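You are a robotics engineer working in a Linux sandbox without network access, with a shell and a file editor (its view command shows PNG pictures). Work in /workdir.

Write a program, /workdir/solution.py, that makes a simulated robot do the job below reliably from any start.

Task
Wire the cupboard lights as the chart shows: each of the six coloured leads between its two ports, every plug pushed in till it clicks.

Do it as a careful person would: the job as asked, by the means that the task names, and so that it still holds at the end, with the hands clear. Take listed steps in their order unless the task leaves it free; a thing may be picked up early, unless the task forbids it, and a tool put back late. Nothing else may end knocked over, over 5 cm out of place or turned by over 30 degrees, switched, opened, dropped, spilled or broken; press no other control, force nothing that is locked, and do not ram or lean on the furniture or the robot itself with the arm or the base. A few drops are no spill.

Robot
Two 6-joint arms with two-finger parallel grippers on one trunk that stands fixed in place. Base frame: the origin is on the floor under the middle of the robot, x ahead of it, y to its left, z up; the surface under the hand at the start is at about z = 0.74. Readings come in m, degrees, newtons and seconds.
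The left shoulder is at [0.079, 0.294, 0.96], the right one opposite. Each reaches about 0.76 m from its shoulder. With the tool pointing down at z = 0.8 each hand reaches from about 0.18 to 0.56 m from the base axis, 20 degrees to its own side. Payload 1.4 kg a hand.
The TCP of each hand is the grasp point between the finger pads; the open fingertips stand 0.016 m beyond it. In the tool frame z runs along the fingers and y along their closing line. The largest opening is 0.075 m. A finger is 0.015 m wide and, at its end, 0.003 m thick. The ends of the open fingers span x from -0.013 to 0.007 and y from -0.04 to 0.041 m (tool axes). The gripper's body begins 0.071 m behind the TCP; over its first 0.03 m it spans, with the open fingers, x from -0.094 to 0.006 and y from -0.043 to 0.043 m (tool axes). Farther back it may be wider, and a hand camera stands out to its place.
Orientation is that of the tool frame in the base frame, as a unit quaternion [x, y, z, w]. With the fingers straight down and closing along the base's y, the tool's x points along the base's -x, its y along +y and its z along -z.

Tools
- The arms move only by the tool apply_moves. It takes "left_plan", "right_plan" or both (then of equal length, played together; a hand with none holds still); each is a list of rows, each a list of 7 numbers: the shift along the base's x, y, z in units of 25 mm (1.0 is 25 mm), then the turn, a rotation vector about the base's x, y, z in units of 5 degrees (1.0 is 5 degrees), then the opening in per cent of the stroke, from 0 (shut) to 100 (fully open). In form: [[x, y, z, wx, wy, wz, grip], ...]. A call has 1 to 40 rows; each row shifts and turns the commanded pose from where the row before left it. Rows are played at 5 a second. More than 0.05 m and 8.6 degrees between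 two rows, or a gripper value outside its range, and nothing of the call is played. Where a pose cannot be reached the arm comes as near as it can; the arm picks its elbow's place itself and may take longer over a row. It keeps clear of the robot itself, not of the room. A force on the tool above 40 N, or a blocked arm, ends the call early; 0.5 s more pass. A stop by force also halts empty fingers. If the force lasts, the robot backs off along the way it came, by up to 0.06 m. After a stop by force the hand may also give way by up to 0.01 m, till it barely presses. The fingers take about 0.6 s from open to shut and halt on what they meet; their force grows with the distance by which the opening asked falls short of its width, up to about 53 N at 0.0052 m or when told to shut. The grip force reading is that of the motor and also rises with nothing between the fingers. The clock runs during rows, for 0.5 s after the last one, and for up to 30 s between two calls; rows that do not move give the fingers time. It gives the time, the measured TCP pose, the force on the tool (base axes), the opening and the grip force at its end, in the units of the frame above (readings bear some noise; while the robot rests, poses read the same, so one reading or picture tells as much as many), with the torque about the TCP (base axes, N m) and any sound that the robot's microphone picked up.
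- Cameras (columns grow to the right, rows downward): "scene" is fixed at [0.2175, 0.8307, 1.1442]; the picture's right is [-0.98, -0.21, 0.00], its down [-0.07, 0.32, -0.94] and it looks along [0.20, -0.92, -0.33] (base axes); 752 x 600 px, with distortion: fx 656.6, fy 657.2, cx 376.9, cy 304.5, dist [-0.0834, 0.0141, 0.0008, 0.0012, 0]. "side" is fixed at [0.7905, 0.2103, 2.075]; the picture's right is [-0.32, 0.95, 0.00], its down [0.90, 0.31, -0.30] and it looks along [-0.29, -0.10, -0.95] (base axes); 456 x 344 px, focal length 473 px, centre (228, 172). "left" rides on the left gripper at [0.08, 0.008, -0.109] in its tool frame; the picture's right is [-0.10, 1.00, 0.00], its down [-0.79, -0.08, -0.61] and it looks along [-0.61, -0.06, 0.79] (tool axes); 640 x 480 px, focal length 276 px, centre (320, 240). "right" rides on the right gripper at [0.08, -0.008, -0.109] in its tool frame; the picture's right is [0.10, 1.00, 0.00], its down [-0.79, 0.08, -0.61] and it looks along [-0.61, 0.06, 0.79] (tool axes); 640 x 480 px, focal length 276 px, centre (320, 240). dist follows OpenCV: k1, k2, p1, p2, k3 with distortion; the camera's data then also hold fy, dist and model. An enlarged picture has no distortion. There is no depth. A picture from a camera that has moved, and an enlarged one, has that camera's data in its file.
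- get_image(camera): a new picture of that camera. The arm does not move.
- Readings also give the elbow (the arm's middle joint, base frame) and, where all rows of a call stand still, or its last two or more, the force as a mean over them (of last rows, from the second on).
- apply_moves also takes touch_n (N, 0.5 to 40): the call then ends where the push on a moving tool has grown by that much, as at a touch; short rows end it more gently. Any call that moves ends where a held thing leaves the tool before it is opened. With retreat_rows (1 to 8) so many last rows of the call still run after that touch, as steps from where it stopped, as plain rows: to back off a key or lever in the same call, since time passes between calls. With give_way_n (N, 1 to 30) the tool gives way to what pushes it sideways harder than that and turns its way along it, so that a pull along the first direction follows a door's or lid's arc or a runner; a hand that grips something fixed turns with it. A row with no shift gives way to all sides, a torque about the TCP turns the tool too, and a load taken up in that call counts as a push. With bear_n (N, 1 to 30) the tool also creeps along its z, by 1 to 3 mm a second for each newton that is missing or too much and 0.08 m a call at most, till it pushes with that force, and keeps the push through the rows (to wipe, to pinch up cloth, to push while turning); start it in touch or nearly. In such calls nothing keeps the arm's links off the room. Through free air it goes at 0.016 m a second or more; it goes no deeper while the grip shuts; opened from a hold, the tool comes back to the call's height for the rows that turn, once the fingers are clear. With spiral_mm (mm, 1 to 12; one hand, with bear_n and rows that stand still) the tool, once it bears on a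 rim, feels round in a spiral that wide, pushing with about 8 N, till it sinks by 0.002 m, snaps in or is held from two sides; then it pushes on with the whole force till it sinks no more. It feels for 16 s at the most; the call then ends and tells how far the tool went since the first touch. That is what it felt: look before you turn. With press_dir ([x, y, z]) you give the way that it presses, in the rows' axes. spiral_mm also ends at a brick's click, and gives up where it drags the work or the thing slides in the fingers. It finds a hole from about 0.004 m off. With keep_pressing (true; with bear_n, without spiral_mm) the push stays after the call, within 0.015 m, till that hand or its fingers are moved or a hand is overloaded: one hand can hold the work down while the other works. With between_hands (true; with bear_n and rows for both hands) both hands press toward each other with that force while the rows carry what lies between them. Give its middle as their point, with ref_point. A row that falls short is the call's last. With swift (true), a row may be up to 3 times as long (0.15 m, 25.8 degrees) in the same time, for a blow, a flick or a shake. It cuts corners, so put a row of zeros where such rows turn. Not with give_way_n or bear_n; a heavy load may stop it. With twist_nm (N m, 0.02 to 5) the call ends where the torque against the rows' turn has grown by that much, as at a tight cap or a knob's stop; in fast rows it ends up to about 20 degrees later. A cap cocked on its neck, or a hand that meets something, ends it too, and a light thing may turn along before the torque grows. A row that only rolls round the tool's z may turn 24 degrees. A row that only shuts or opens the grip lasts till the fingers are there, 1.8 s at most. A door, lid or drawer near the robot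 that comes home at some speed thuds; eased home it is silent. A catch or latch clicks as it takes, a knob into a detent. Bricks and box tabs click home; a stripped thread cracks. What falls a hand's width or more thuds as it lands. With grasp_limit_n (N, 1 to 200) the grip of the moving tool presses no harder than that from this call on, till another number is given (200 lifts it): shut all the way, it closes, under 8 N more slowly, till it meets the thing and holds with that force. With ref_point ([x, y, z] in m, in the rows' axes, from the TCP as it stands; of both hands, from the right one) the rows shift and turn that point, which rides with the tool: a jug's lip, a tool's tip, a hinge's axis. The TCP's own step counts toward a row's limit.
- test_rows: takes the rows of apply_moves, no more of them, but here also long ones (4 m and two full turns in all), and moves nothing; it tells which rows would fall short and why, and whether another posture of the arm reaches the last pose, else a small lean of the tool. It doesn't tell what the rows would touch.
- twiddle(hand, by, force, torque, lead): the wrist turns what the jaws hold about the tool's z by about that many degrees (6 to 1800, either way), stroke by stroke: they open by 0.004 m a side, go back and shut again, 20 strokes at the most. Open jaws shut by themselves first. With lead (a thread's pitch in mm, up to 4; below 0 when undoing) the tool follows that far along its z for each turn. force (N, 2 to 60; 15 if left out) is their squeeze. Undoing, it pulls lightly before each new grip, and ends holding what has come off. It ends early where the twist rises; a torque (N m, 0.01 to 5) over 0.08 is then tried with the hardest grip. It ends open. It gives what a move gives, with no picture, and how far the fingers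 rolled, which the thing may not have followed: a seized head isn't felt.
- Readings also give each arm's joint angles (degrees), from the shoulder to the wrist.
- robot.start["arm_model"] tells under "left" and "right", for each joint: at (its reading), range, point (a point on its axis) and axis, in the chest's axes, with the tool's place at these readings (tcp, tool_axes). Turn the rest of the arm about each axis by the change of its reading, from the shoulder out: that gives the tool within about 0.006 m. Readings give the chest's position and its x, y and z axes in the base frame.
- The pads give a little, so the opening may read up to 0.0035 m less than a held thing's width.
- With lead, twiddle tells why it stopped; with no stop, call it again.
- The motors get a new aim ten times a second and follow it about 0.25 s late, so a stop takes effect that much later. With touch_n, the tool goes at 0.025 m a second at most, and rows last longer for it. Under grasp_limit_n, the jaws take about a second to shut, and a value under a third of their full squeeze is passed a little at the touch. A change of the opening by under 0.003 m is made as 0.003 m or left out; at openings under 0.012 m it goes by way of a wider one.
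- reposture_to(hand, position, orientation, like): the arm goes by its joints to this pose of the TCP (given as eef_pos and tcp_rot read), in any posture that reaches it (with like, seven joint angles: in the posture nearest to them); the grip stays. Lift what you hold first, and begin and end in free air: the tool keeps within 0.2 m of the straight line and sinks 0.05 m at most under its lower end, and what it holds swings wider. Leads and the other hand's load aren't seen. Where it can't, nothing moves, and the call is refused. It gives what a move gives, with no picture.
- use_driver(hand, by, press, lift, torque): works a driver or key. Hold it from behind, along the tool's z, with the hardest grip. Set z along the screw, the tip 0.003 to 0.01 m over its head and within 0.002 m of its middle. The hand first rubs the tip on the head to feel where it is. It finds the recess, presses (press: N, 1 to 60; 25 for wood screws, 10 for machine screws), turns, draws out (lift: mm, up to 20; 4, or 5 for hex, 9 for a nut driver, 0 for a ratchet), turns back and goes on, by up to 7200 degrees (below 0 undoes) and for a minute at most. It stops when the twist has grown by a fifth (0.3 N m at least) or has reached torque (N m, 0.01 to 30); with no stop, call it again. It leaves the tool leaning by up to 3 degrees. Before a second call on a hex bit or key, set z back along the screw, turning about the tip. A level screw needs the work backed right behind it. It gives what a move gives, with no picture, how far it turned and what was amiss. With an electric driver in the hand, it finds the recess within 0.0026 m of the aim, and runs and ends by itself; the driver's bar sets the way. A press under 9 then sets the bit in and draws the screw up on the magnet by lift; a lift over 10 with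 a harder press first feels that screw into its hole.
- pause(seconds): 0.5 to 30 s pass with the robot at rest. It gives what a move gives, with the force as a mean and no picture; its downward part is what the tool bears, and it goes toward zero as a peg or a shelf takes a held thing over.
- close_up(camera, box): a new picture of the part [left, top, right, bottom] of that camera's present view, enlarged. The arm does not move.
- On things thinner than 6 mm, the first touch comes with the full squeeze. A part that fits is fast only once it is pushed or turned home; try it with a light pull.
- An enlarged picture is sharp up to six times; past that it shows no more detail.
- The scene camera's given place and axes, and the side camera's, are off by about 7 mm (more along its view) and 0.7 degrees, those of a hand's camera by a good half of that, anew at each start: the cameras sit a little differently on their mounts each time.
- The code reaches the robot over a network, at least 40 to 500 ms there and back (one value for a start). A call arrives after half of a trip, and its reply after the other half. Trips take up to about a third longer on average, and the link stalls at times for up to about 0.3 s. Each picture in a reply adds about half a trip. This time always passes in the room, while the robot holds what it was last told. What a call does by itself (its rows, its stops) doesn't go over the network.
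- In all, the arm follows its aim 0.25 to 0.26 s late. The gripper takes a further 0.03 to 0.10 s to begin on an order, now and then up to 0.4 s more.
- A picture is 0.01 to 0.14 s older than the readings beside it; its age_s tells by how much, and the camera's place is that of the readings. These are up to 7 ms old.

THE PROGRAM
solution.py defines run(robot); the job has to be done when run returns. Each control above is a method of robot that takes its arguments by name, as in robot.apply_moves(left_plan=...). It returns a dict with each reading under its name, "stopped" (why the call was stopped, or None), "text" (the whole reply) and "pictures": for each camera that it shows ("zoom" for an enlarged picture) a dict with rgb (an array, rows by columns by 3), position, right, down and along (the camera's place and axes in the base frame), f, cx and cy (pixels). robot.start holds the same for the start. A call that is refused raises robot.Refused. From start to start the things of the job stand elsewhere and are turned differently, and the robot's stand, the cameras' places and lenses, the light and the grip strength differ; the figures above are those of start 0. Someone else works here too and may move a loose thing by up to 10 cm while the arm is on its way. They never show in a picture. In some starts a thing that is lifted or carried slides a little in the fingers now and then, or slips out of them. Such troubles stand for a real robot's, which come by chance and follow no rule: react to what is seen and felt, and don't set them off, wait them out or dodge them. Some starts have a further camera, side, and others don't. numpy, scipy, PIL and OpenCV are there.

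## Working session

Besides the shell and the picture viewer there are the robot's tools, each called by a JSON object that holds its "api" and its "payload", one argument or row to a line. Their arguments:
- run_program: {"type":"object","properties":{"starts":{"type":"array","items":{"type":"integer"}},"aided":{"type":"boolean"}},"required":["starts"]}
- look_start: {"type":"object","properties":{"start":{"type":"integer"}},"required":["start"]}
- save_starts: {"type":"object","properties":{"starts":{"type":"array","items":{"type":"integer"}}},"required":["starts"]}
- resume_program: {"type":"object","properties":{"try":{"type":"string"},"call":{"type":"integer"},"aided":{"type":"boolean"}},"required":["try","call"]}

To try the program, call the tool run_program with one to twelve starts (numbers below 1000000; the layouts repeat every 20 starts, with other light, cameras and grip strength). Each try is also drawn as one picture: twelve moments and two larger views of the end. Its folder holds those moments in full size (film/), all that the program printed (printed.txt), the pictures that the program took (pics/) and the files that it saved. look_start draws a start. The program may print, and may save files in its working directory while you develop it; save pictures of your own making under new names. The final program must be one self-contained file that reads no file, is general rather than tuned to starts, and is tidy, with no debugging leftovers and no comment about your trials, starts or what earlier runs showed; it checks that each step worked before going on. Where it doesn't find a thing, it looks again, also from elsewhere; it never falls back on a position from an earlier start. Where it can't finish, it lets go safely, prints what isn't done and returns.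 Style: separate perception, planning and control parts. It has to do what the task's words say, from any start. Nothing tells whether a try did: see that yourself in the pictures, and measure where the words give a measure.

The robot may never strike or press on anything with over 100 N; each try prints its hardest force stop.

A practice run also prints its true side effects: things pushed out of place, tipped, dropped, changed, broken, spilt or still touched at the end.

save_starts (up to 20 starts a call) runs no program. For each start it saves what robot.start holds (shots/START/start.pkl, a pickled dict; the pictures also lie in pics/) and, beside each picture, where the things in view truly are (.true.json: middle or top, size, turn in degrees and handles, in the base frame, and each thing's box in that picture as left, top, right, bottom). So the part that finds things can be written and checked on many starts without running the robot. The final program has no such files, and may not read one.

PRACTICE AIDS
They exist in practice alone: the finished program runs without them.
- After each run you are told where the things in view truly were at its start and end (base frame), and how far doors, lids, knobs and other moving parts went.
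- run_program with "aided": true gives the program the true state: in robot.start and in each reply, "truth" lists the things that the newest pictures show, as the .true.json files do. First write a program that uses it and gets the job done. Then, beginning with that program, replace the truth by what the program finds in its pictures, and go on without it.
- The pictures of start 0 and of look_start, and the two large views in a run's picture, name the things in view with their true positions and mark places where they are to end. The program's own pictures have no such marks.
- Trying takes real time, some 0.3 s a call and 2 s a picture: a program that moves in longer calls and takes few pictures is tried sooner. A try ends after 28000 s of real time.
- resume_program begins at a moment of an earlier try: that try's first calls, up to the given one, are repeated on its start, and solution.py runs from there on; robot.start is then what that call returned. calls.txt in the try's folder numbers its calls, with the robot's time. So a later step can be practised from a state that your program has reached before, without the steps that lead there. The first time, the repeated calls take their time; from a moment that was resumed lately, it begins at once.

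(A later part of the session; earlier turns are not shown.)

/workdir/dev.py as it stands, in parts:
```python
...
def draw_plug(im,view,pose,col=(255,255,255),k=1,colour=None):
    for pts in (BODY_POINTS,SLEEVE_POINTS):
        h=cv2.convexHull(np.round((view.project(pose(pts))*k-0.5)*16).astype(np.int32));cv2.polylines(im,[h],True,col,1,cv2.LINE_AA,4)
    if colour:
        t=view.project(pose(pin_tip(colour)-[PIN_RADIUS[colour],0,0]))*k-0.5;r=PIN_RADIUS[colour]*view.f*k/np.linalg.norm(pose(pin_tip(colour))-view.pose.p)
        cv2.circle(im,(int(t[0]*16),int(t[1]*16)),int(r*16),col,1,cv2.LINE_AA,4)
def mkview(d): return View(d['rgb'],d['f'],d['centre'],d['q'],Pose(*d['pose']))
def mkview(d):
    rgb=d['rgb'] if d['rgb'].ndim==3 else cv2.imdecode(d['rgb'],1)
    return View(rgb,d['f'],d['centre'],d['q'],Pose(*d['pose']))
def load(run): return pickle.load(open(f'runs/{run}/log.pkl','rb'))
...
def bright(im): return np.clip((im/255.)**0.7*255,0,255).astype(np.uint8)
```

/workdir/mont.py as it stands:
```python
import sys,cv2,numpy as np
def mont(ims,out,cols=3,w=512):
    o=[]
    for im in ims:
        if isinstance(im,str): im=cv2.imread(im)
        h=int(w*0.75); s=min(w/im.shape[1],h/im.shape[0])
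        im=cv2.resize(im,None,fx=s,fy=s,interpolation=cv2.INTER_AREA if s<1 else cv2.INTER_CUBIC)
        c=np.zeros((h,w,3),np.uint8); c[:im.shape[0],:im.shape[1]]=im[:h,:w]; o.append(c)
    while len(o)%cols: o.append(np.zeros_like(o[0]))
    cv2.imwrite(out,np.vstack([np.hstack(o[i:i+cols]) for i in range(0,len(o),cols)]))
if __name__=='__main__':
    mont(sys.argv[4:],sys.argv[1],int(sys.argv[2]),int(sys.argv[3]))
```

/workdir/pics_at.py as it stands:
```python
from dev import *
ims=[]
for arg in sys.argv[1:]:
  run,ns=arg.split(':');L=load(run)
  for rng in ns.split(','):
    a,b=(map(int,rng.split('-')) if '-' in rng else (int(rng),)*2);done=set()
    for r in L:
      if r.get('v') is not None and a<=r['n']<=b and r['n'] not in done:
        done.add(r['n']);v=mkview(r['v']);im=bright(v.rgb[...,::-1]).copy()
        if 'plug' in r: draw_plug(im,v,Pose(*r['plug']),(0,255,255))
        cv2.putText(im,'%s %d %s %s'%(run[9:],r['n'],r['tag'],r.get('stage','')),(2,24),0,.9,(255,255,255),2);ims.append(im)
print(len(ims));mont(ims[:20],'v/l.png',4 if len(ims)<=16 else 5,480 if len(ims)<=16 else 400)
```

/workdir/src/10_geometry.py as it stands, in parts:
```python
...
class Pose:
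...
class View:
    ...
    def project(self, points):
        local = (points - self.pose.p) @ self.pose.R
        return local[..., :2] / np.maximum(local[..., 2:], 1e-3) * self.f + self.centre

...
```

View /workdir/v/l.png

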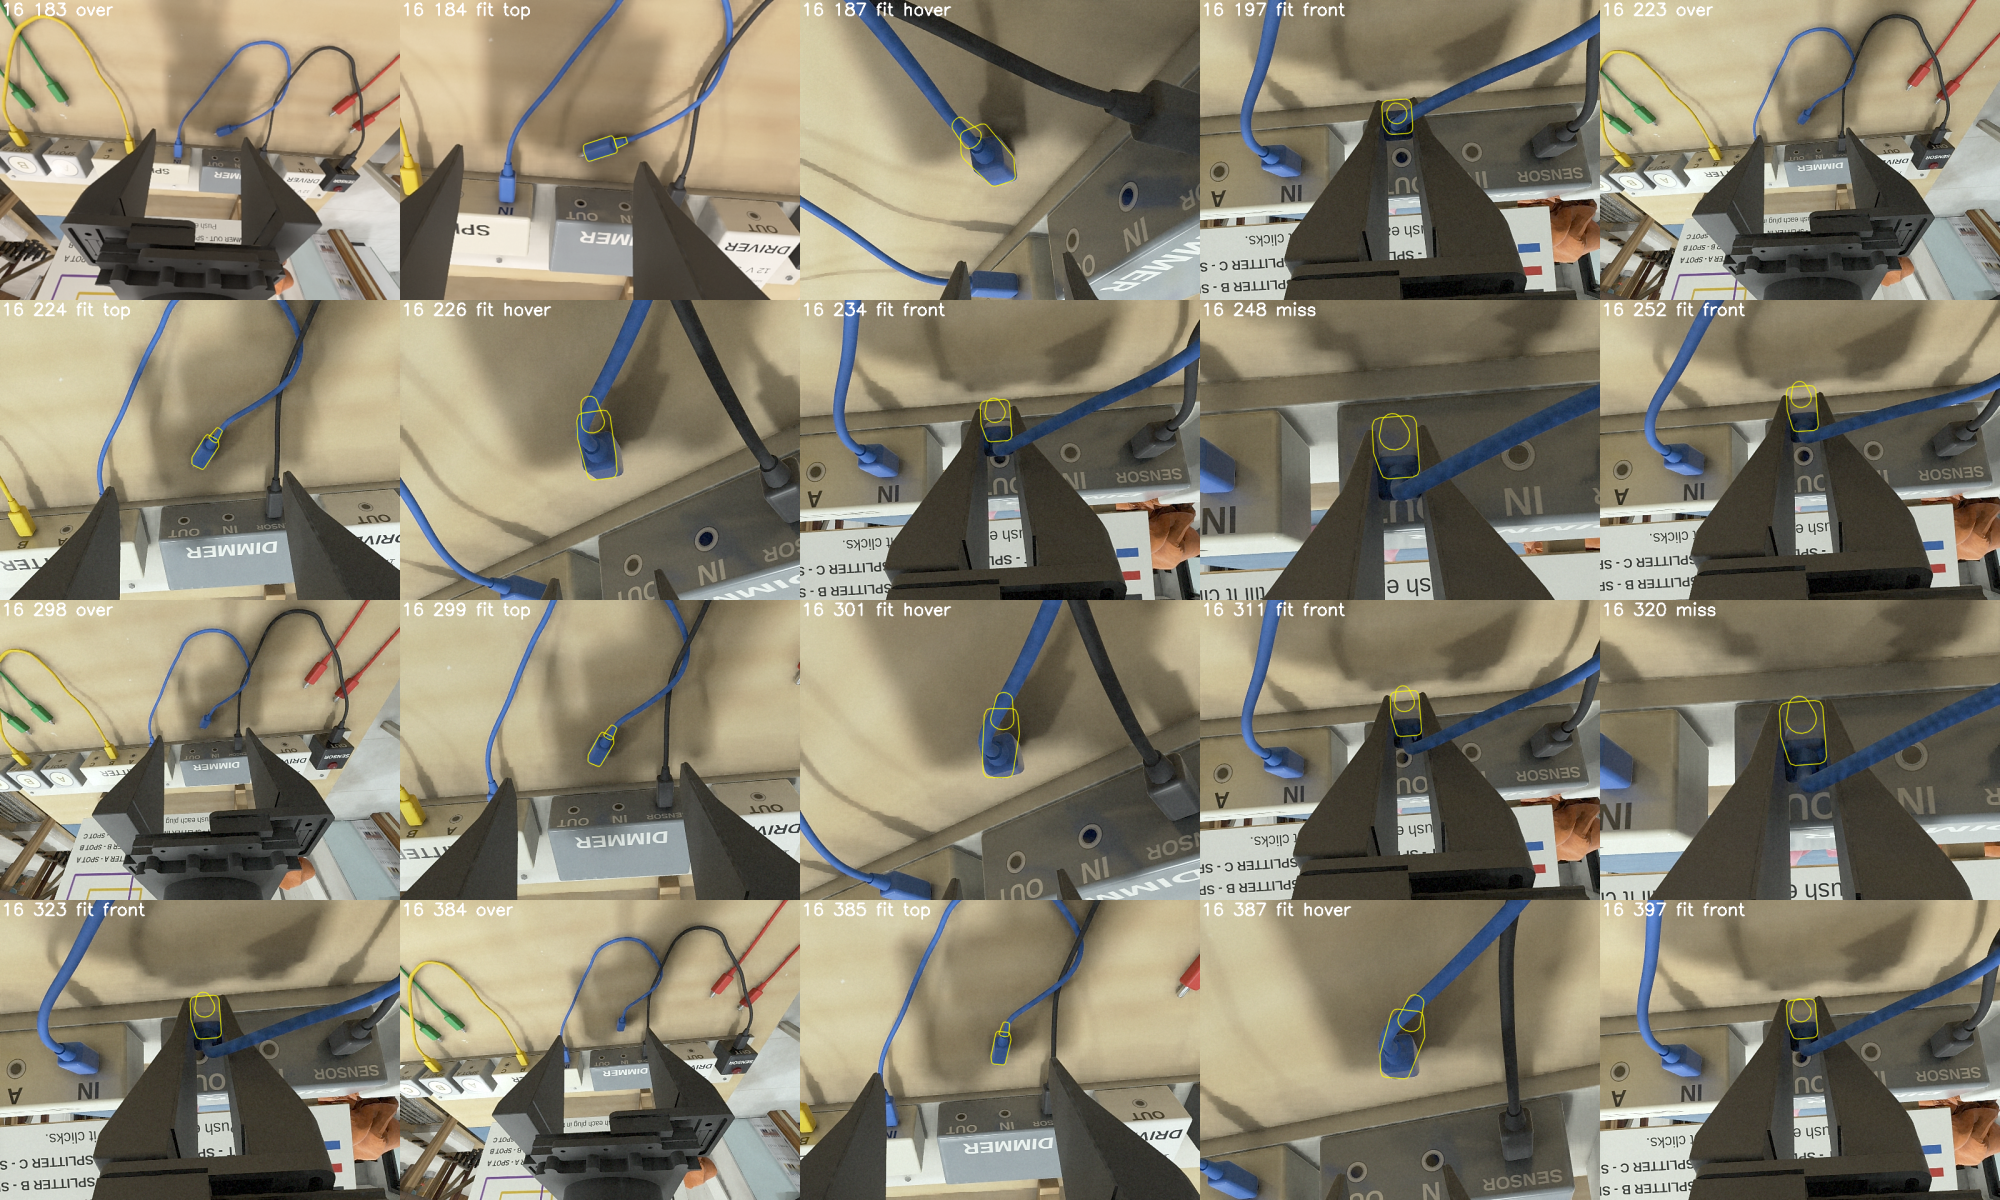

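```bash
cd /workdir && cat dev.py && python - <<'E'
from dev import *
L=load('018_start16')
ims=[]
for r in L:
    if r.get('v') is not None and r['n'] in (187,197,226,234,301,311,387,397) and r['tag']=='fit':
        v=mkview(r['v']);im=bright(v.rgb[...,::-1]).copy()
        p=Pose(*r['plug']);c=v.project(p.p).astype(int)
        draw_plug(im,v,p,(0,255,255))
        x0=np.clip(c[0]-110,0,420);y0=np.clip(c[1]-100,0,260)
        im=cv2.resize(im[y0:y0+220,x0:x0+220],None,fx=2.2,fy=2.2,interpolation=cv2.INTER_CUBIC)
        cv2.putText(im,str(r['n']),(2,24),0,.9,(255,255,255),2);ims.append(im)
mont(ims,'v/l.png',4,480)
E
```

```text
import pickle,time,sys,glob,json
exec(''.join(open(f).read() for f in sorted(glob.glob('src/[0-9]*.py'))))
from mont import mont
np.set_printoptions(precision=4,suppress=True,linewidth=200)
def campose(p): return Pose(turn(rotvec_of(np.array([p['right'],p['down'],p['along']]).T)),np.array(p['position']))
def draw_plug(im,view,pose,col=(255,255,255),k=1,colour=None):
    for pts in (BODY_POINTS,SLEEVE_POINTS):
        h=cv2.convexHull(np.round((view.project(pose(pts))*k-0.5)*16).astype(np.int32));cv2.polylines(im,[h],True,col,1,cv2.LINE_AA,4)
    if colour:
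        t=view.project(pose(pin_tip(colour)-[PIN_RADIUS[colour],0,0]))*k-0.5;r=PIN_RADIUS[colour]*view.f*k/np.linalg.norm(pose(pin_tip(colour))-view.pose.p)
        cv2.circle(im,(int(t[0]*16),int(t[1]*16)),int(r*16),col,1,cv2.LINE_AA,4)
def mkview(d): return View(d['rgb'],d['f'],d['centre'],d['q'],Pose(*d['pose']))
def mkview(d):
    rgb=d['rgb'] if d['rgb'].ndim==3 else cv2.imdecode(d['rgb'],1)
    return View(rgb,d['f'],d['centre'],d['q'],Pose(*d['pose']))
def load(run): return pickle.load(open(f'runs/{run}/log.pkl','rb'))
def topview(v,y0=0.13,y1=-0.77,x0=0.06,x1=-0.3,step=0.001):
    x,y=np.meshgrid(np.arange(x0,x1,-step),np.arange(y0,y1,-step),indexing='ij');P=np.stack([x,y,0*x+0.005],-1)
    im=sample(v.rgb,v.project(P),outside=0)[...,::-1].copy();f=lambda p:(int((y0-p[1])/step),int((x0-p[0])/step))
    return im,f
def bright(im): return np.clip((im/255.)**0.7*255,0,255).astype(np.uint8)
```

View /workdir/v/l.png

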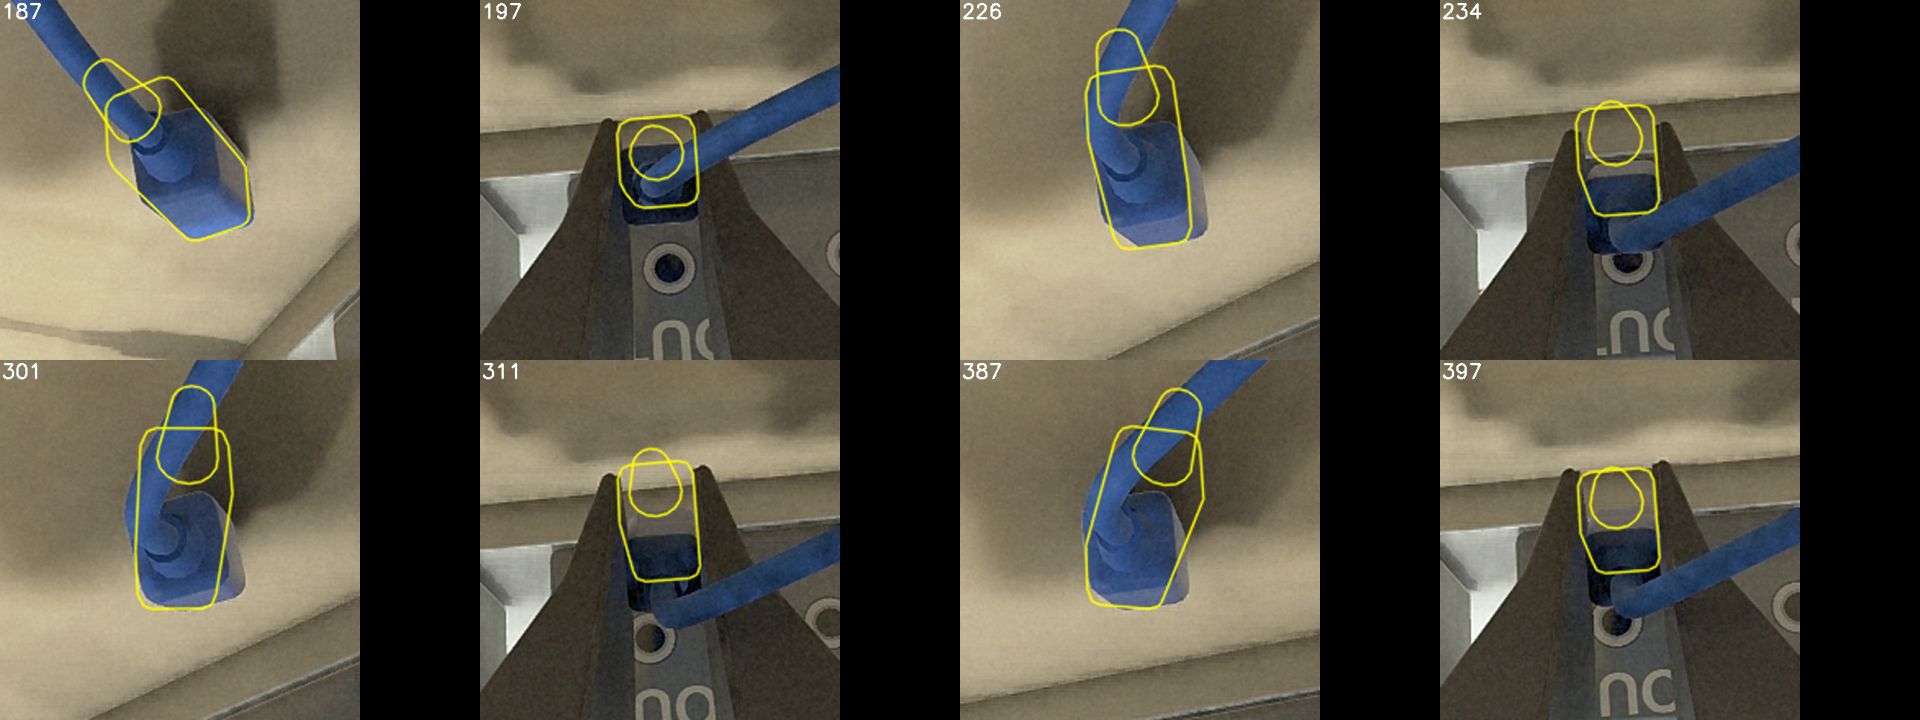

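```bash
cd /workdir && python summ.py 018_start19 | cut -c1-230; grep -cE "SETBACK" runs/018*/log.txt; grep -E "SETBACK|regain|TEXT|stopped|pop" runs/018*/log.txt | grep -v -E "start16/|start19/" | cut -c1-200
```

```text
== 018_start19
[21] CAL finger seat [-2.9 3.2 0.7] hand [1.1 0. -4.9] board [0.5484 0.2806 0.7388 -0.0025] offs [0. 0.1 0.3 -2.5 0.3 -4.4]
[44] CAL finger seat [-4.6 0.7 2.9] hand [0.1 -0.7 -7.2] board [0.5376 0.2842 0.7373 -0.0029] offs [0. 0.2 1. -1.2 0.2 0.2]
[50] left black -44,-115,-3 cost 0.29 z0.5 ->0 |f1.2,0.6 p-0.5 s1.0 m[4. 0.5 1.9] 8.5 9.5 10.1 13.8 OK24
[76] left black -48,-173,-31 cost 0.30 z0.8 ->2 |f0.7,0.7 p-0.6 s1.0 m[6.3 1.5 1.1] 9.8 12.6 14.8 OK20
[104] left blue -51,-249,3 cost 0.12 z1.9 ->4 |f0.9,1.2 p-0.6 s1.0 m[6. 0.9 1.7] 6.2 7. 10.7 OK20
[130] right blue -61,-312,2 cost 0.42 z0.7 ->5 |f1.4,0.4 p-0.7 s1.0 m[6.2 -0.9 1.5] 6.5 7.9 11. OK20
[157] left red -108,41,11 cost 0.19 z0.6 ->1 |f1.,0.2 p1. s1.0 m[6.9 0.6 1.] 9. 11.9 OK16
[184] DRAG left red -74,-13,72 cost 1.55 at [-81.5 -33.5 2.8] yaw 72 open 19.0 to [-124. -58. 2.9] yaw 0 z1.2 <gap 0.012>
[199] DRAG left red -64,-23,57 cost 1.55 at [-69.6 -32.1 7.9] yaw 57 open 23.7 to [-113. -52.9 7.9] yaw 0 z-0.1 <gap 0.012>
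[212] left red -85,-37,65 along -11 open 26 cost 0.23 z1. ->3 |f1.9,0.6 p-0.6 s1.0 m[4.7 1.2 1.5] 5.4 6.1 10.1 OK20
[238] right green -186,-451,20 cost 0.00 z1.8 ->6 |f1.2,0.6 p-0.5 s1.0 m[6.6 -0.8 1.] 7.6 10.5 OK16
[263] right green -147,-512,-65 cost 0.02 z0.8 ->9 |f1.,0.2 p-1. s1.0 m[5.3 -0.7 0.7] 6.4 7.2 8.1 10.7 OK24
[290] right yellow -84,-404,-23 cost 0.37 z0.3 ->10 |f0.2,0.2 p-0.6 s1.0 m[4.3 0.1 0.9] 5.7 6.8 10. OK20
[319] DRAG right yellow -16,-377,-35 cost 5.48 at [-63.5 -352.1 2.4] yaw -15 open 14.6 to [-142.7 -393.7 2.3] yaw 16 z0.6 gap0.0065 <gap 0.0036>
[336] DRAG right yellow -72,-349,7 cost 1.83 at [-103.7 -347.7 2.3] yaw -2 open 14.6 to [-138.5 -424.1 2.3] yaw -0 z1.2 gap0.0055 <gap 0.0055>
[352] right yellow -90,-346,28 along -6 open 21 cost 0.78 z0.1 ->7 |f0.1,-0.8 p2.8 s0.8 m[6.1 -0.6 3.6] 5.6 6.1 6. 6.3 5.4 5.9 |f0.,-0.6 p-3.1 s1.0 m[5.9 -0.5 4.8] 5.5 5.2 5.2 5.5 5.1 4.9 |f-0.2,-0.6 p-1.5 s0.2 m[6.6 -1. 5.3] 5.7 
   !! [418] SETBACK yellow the yellow plug does not go into SPLITTER B
[418] ANEW yellow 7
[420] CHECK [7] ({7}, set())
[423] right yellow -81,-341,24 along -6 open 26 cost 0.42 z0.4 ->7 |f1.1,0.8 p-0. s0.8 m[8.2 -0.6 5.7] 7.4 7. 6.3 6.5 6.8 6.5 |f1.2,0.1 p-6.6 s1.0 m[9.9 -0.7 6.9] 9.3 9.4 9.3 8.9 8.9 8.8 |f0.8,0.3 p-5.3 s0.7 m[6.5 -3. 1.3] 5.5 4.9
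   !! [486] SETBACK yellow the yellow plug does not go into SPLITTER B
[486] ANEW yellow 7
[488] CHECK [7] ({7}, set())
[491] right yellow -76,-342,21 along -11 open 26 cost 0.18 z0.3 ->7 |f-0.6,-1.4 p3.1 s0.5 m[2.5 -0.8 2.6] 2.1 2. 2.3 2. 2.4 2.2 |f-0.3,-1.6 p0.9 s1.0 m[2.8 -0.7 3.3] 1.9 2.2 1.9 1.8 2.2 2.5 |f-0.2,-1.8 p-0.7 s0.3 m[4.4 -0.9 4.5] 3
   !! [556] SETBACK yellow the yellow plug does not go into SPLITTER B
[556] ANEW yellow 7
[558] CHECK [7] ({7}, set())
[561] right yellow -72,-344,19 along -6 open 26 cost 0.44 z0.2 ->7 |f-1.3,-0.9 p3. s1.0 m[7.9 -0.7 4.8] 6.7 6.3 6.2 6.3 6. 6.2 |f0.5,0.2 p-2.7 s0.0 m[9.3 -0.6 6.9] 8.8 8.8 8.5 8.8 9. 8.9 |f1.4,1.1 p0.4 s0.0 m[8.4 -0.9 6.1] 7.7 7.2
   !! [625] SETBACK yellow the yellow plug does not go into SPLITTER B
[629] right purple -77,-599,-5 cost 0.03 z0.2 ->8 |f1.5,-0.4 p0. s1.0 m[5.3 -1.6 1.1] 5.2 6.3 6.9 8. 10.7 OK28
[658] right purple -81,-641,-56 cost 0.02 z0.3 ->11 |f0.5,0.2 p-1. s1.0 m[2.8 0.9 1.3] 4.7 5.7 6.2 9.7 OK24
[681] ANEW yellow 7
[683] CHECK [7] ({7}, set())
[686] right yellow -71,-343,21 along -6 open 21 cost 0.49 z1.9 ->7 |f0.9,-0. p5.7 s1.0 m[7.6 -1.7 6.1] 6.5 6.6 6.6 6.7 7. 7.1 |f0.1,-0.1 p-5.6 s0.7 m[7.1 -1.8 7.7] 6.1 5.8 5.7 6.1 5.7 6.8 |f-0.1,-0.3 p-7.9 s1.0 m[9.2 -1.8 7.2] 8.5
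   !! [751] SETBACK yellow the yellow plug does not go into SPLITTER B
[751] ANEW yellow 7
[753] CHECK [7] ({7}, set())
[758] DRAG right yellow -72,-346,13 cost 1.82 at [-114. -350.9 2.4] yaw -23 open 14.6 to [-147.4 -416.3 2.4] yaw -36 z2.2 gap0.0013 <gap 0.0013> <lost from hover>
[776] DRAG right yellow -93,-342,8 cost 2.09 at [-168.5 -370.5 2.4] yaw 65 open 14.6 to [-200.9 -418.4 2.4] yaw 80 z1. gap0.0016 <gap 0.0016>
[792] DRAG right yellow -125,-353,-21 cost 1.49 at [-124.5 -353. 7.9] yaw -21 open 23.7 to [-150. -383. 7.9] yaw -0 z1.4 <gap 0.012>
[808] DRAG right yellow -137,-352,-16 cost 1.84 at [-138.3 -351.4 7.9] yaw -12 open 23.7 to [-150. -382.2 7.9] yaw -0 z-4.4 <gap 0.0122>
[825] DRAG right yellow -138,-362,-21 cost 1.41 at [-132.3 -363.4 2.9] yaw -17 open 23.7 to [-142.5 -389.3 2.9] yaw 20 z0.5 <gap 0.0122>
[841] DRAG right yellow -136,-348,14 cost 1.94 at [-194.6 -357. 2.4] yaw 50 open 14.6 to [-208.6 -372.6 2.4] yaw 36 z1.2 gap0.0018 <gap 0.0018>
[857] DRAG right yellow -138,-349,22 cost 1.88 at [-187. -349.6 2.4] yaw 28 open 14.6 to [-198.8 -378.2 2.4] yaw 26 z1.1 gap0.0047 <gap 0.0031>
[873] DRAG right yellow -130,-344,29 cost 1.88 at [-177. -355.4 2.3] yaw 29 open 14.6 to [-200.7 -392.1 2.3] yaw 17 z1.4 gap0.0065 <gap 0.0026>
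[887] right yellow -129,-348,29 cost 0.67 z0.4 ->7 |f-0.2,1.5 p3.5 s1.0 m[9. -4.5 3.6] 5.8 1.7 2.3 0. |f-0.7,3.8 p-8.3 s1.0 m[6.7 -3.7 5.5] 3.8 1.9 -1.7 |f-0.3,3.7 p-8.7 s1.0 m[8.2 -3.5 11.8] 3. 11.1 12.7 16.4 OK24
[953] END cpu 57 time 2403.3
runs/018_start1012/log.txt:0
runs/018_start123446/log.txt:1
runs/018_start16/log.txt:15
runs/018_start17/log.txt:0
runs/018_start18/log.txt:0
runs/018_start19/log.txt:5
runs/018_start2024/log.txt:0
runs/018_start3333/log.txt:0
runs/018_start4449/log.txt:0
runs/018_start55555/log.txt:0
runs/018_start70011/log.txt:1
runs/018_start999985/log.txt:0
runs/018_start123446/log.txt:[229] NOTE regain 44.4 True
runs/018_start123446/log.txt:[234] SETBACK red something holds the red lead back
runs/018_start123446/log.txt:[376] TEXT apply_moves stops so far: 1
runs/018_start123446/log.txt:[376]    * stopped in row 14 (right hand): the arm was blocked; the commanded pose is now the measured one
runs/018_start123446/log.txt:[380] TEXT reposture_to stops so far: 1
runs/018_start123446/log.txt:[380] NOTE regain 7.5 True
runs/018_start70011/log.txt:[335] SETBACK green the fingers have missed the green lead
```

```bash
cd /workdir && python pics_at.py 018_start19:316-365,423-436,491-505,755-757,884-950
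```

```text
30
```

View /workdir/v/l.png

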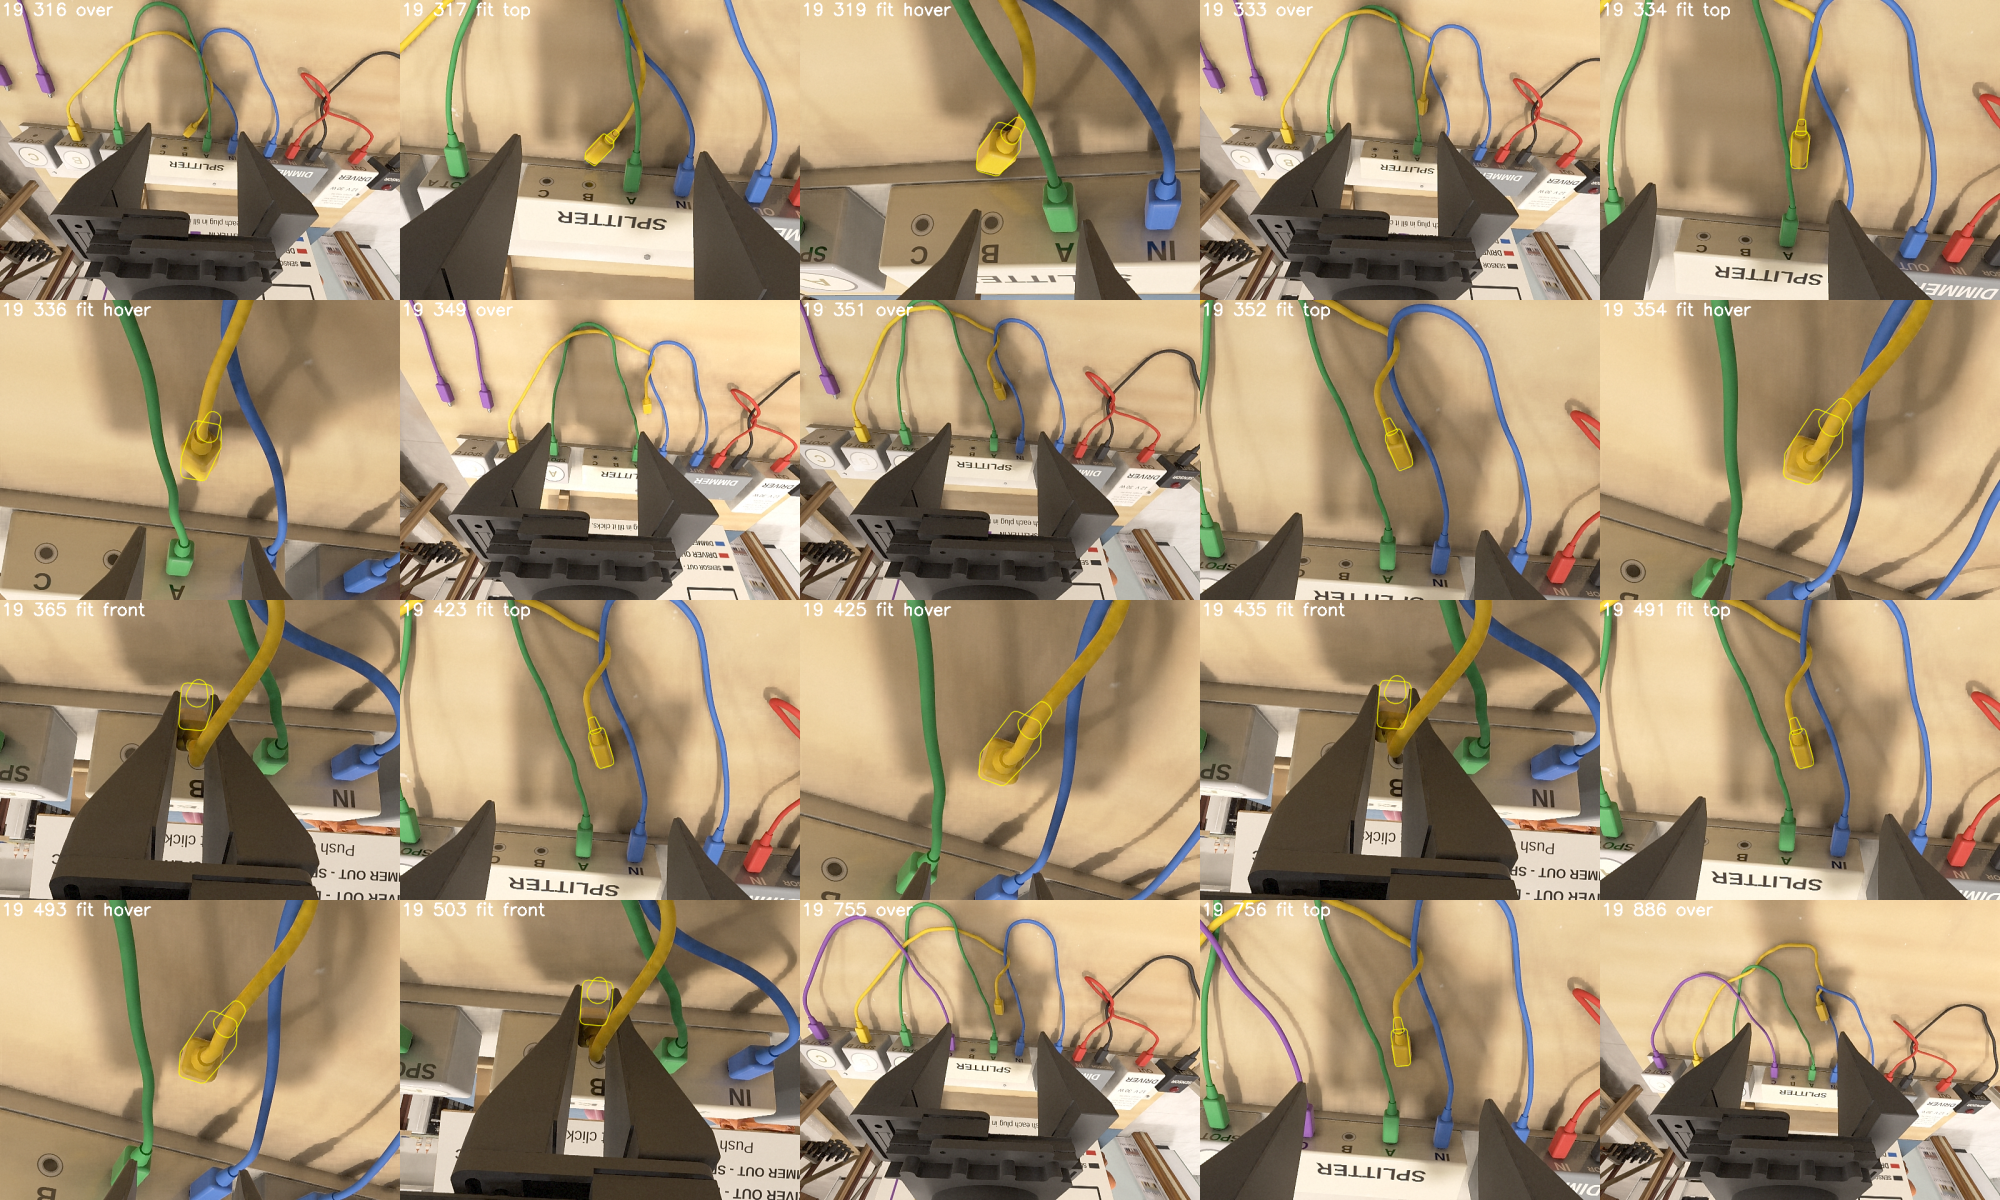

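```bash
cd /workdir && python pics_at.py 018_start19:887-953; ls runs/018_start19 runs/018_start19/film; sed -n '/^\[887\]/,$p' runs/018_start19/log.txt | cut -c1-170 | tail -62
```

```text
11
runs/018_start19:
calls.txt
film
film.png
log.pkl
log.txt
pics
printed.txt
solution.py

runs/018_start19/film:
00_0s.png
01_50s.png
02_132s.png
03_216s.png
04_334s.png
05_646s.png
06_799s.png
07_1096s.png
08_1350s.png
09_1668s.png
10_2277s.png
11_2404s.png
[892]    steer err [-6.1 -3.6 -4.5] z 35.1
[893]    steer err [-4.  -2.6 -2.3] z 20.1
[894]    steer err [-3.7 -2.5  0.7] z 17.1
[895]    steer err [-4.  -2.1  0.7] z 17.1
[896]   hold err [-4.4 -0.9  0.4] gap 0.0122 fr [0.4 1.2 0.7 0.5 0.5 0.3] sag [ 0.1  0.5 -1.   0.4 -0.1 -0. ]
[896] PLUG yellow 7
[899]   fit front [-0.2  0.2  1.5] [ 0.   3.5 -0.1] support 1.0 0.7
[900]    push  0.0 tip [-18.1  -4.2  -6.5] goal [-11.   0.  -0.] F [-2.8, -1.0, 0.1] rows 2
[901]    push  0.0 tip [-12.   -1.2  -3. ] goal [-8.  0. -0.] F [-3.3, -2.3, 1.0] rows 1
[902]    push  0.0 tip [-8.  -0.8 -2.8] goal [-5.  0. -0.] F [-3.5, -1.7, 0.7] rows 1
[903]    push  0.0 tip [-4.7 -1.4 -1.6] goal [-3.  0. -0.] F [-3.9, -1.1, 0.5] rows 1
[904]    push  0.0 tip [ 1.3 -2.6 -1.4] goal [ 3.  0. -0.] F [-3.8, -1.2, 0.7] rows 3
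[905]    push  2.0 tip [ 6.7 -0.8  6.2] goal [ 1.3  0.  -0. ] F [1.5, 1.6, -0.2] rows 2
[906]    push  3.0 tip [ 9.  -4.5  3.6] goal [ 6.7  0.  -0. ] F [2.7, 2.2, -1.1] rows 32
[907]    push 12.0 tip [ 5.8 -4.1 -0.7] goal [ 9.  0. -0.] F [2.4, 1.0, 1.2] rows 15
[908]    push 16.0 tip [ 1.7 -5.3 -4.5] goal [ 5.8  0.  -0. ] F [3.8, 1.2, -1.9] rows 15
[909]    push 20.0 tip [ 2.3 -5.2  1.8] goal [ 1.7  0.  -0. ] F [2.2, -0.1, -0.6] rows 15
[910]    push 24.0 tip [ 0.  -6.  -1.6] goal [ 2.3  0.  -0. ] F [2.6, 1.0, -1.3] rows 15
[912]    push  0.0 tip [-15.6  -5.1  -3.6] goal [-9.  0. -0.] F [0.3, 0.1, -0.2] rows 2
[914]   fit front [-0.7  0.2  3.8] [-0.1 -8.3 -0.1] support 1.0 1.0
[915]    push  0.0 tip [-12.8  -3.   -2. ] goal [-11.   0.  -0.] F [-4.1, -1.2, 0.9] rows 2
[916]    push  0.0 tip [-12.   -0.8  -3. ] goal [-8.  0. -0.] F [-3.0, -1.7, -0.4] rows 1
[917]    push  0.0 tip [-9.7 -2.2 -3.5] goal [-5.  0. -0.] F [-5.4, -2.0, 1.3] rows 1
[918]    push  0.0 tip [-8.6 -3.2 -6.5] goal [-3.  0. -0.] F [-2.5, -1.5, 0.7] rows 1
[919]    push  0.0 tip [-2.9 -4.  -5.5] goal [ 3.  0. -0.] F [-3.7, -1.8, 1.0] rows 3
[920]    push  2.0 tip [-1.4 -2.9 -1.8] goal [-2.9  0.  -0. ] F [2.5, 2.1, -0.9] rows 2
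[921]    push  3.0 tip [ 6.7 -3.7  5.5] goal [-1.4  0.  -0. ] F [2.9, 1.5, -2.3] rows 32
[922]    push 12.0 tip [ 3.8 -2.8  2.4] goal [ 6.7  0.  -0. ] F [3.4, 2.0, 0.2] rows 15
[923]    push 16.0 tip [ 1.9 -3.8 -1.2] goal [ 3.8  0.  -0. ] F [-3.5, -2.4, 0.5] rows 15
[924]    push 20.0 tip [-1.7 -4.2 -3.4] goal [ 1.9  0.  -0. ] F [5.6, 2.7, -2.9] rows 15
[926]    push  0.0 tip [-16.4  -4.6  -5.3] goal [-9.  0. -0.] F [-0.6, 0.0, -0.3] rows 2
[928]   fit front [-0.3  0.2  3.7] [-0.  -8.7 -0.1] support 1.0 1.0
[929]    push  0.0 tip [-16.2  -2.7  -4.5] goal [-11.   0.  -0.] F [-3.3, -1.9, 1.0] rows 2
[930]    push  0.0 tip [-10.6  -0.8  -2.1] goal [-8.  0. -0.] F [-4.0, -0.8, 0.8] rows 1
[931]    push  0.0 tip [-9.1 -3.3 -3.3] goal [-5.  0. -0.] F [-4.2, -0.7, 0.7] rows 1
[932]    push  0.0 tip [-8.8 -2.  -6. ] goal [-3.  0. -0.] F [-3.8, -0.8, 0.7] rows 1
[933]    push  0.0 tip [-2.3 -1.2 -2.5] goal [ 3.  0. -0.] F [-4.9, -1.4, 0.4] rows 3
[934]    push  2.0 tip [-1.1 -2.9 -1. ] goal [-2.3  0.  -0. ] F [-0.1, 0.5, 0.5] rows 2
[936]    push  3.0 tip [ 8.2 -3.5 11.8] goal [-1.1  0.  -0. ] F [-1.7, 1.0, -0.7] rows 40
[937]    push 12.0 tip [ 3.  -3.   0.7] goal [ 8.2  0.  -0. ] F [1.6, 0.5, -0.1] rows 15
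[938]    push 16.0 tip [11.1  1.5  0.6] goal [ 3.  0. -0.] F [7.1, 2.4, -2.1] rows 15
[939]    push 20.0 tip [12.7  1.7  0.1] goal [11.1  0.  -0. ] F [3.3, 0.6, -1.1] rows 15
[940]    * heard: snap
[940]    push 24.0 tip [16.4  1.6 -0.2] goal [12.7  0.  -0. ] F [3.9, 1.9, -0.8] rows 15
[940]   SEATED 7 tries 3
[945]   fit front [ 3.8 -0.9  0. ] [-0.2  0.2 -0.6] support 0.0 0.3
[945]   fit front [ 2.8 -1.4  0. ] [-0.3 -0.7  0.2] support 1.0 0.5
[945]   fit front [ 4.2 -1.7  0. ] [0.1 0.3 0.1] support 0.0 0.0
[945] CHECK [0, 1, 2] (set(), set())
[947]   fit front [ 4.5 -0.5  0. ] [-0.1 -0.8 -0.7] support 1.0 0.9
[947]   fit front [ 4.4 -1.8  0. ] [ 0.  -0.5  1.8] support 0.5 1.0
[947]   fit front [ 4.1 -0.5  0. ] [ 0.  -0.8  0.3] support 1.0 0.4
[947] CHECK [3, 4, 5] (set(), set())
[950]   fit front [3.6 0.3 0. ] [ 0.  -0.7  0. ] support 1.0 0.5
[950]   fit front [2.2 1.1 0. ] [-0.1 -0.9  1.2] support 0.8 0.8
[950]   fit front [4.1 1.4 0. ] [-0.1  0.1  0.1] support 0.5 0.6
[950] CHECK [6, 7, 8] (set(), set())
[952]   fit front [ 2.1 -0.7  0. ] [-0.2 -0.  -0.8] support 1.0 0.9
[952]   fit front [ 2.4 -0.3  0. ] [-0.  -0.8 -0.4] support 1.0 1.0
[952]   fit front [ 2.9 -0.3  0. ] [ 0.1 -0.8 -0.4] support 1.0 1.0
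[952] CHECK [9, 10, 11] (set(), set())
[953] END cpu 57 time 2403.3
```

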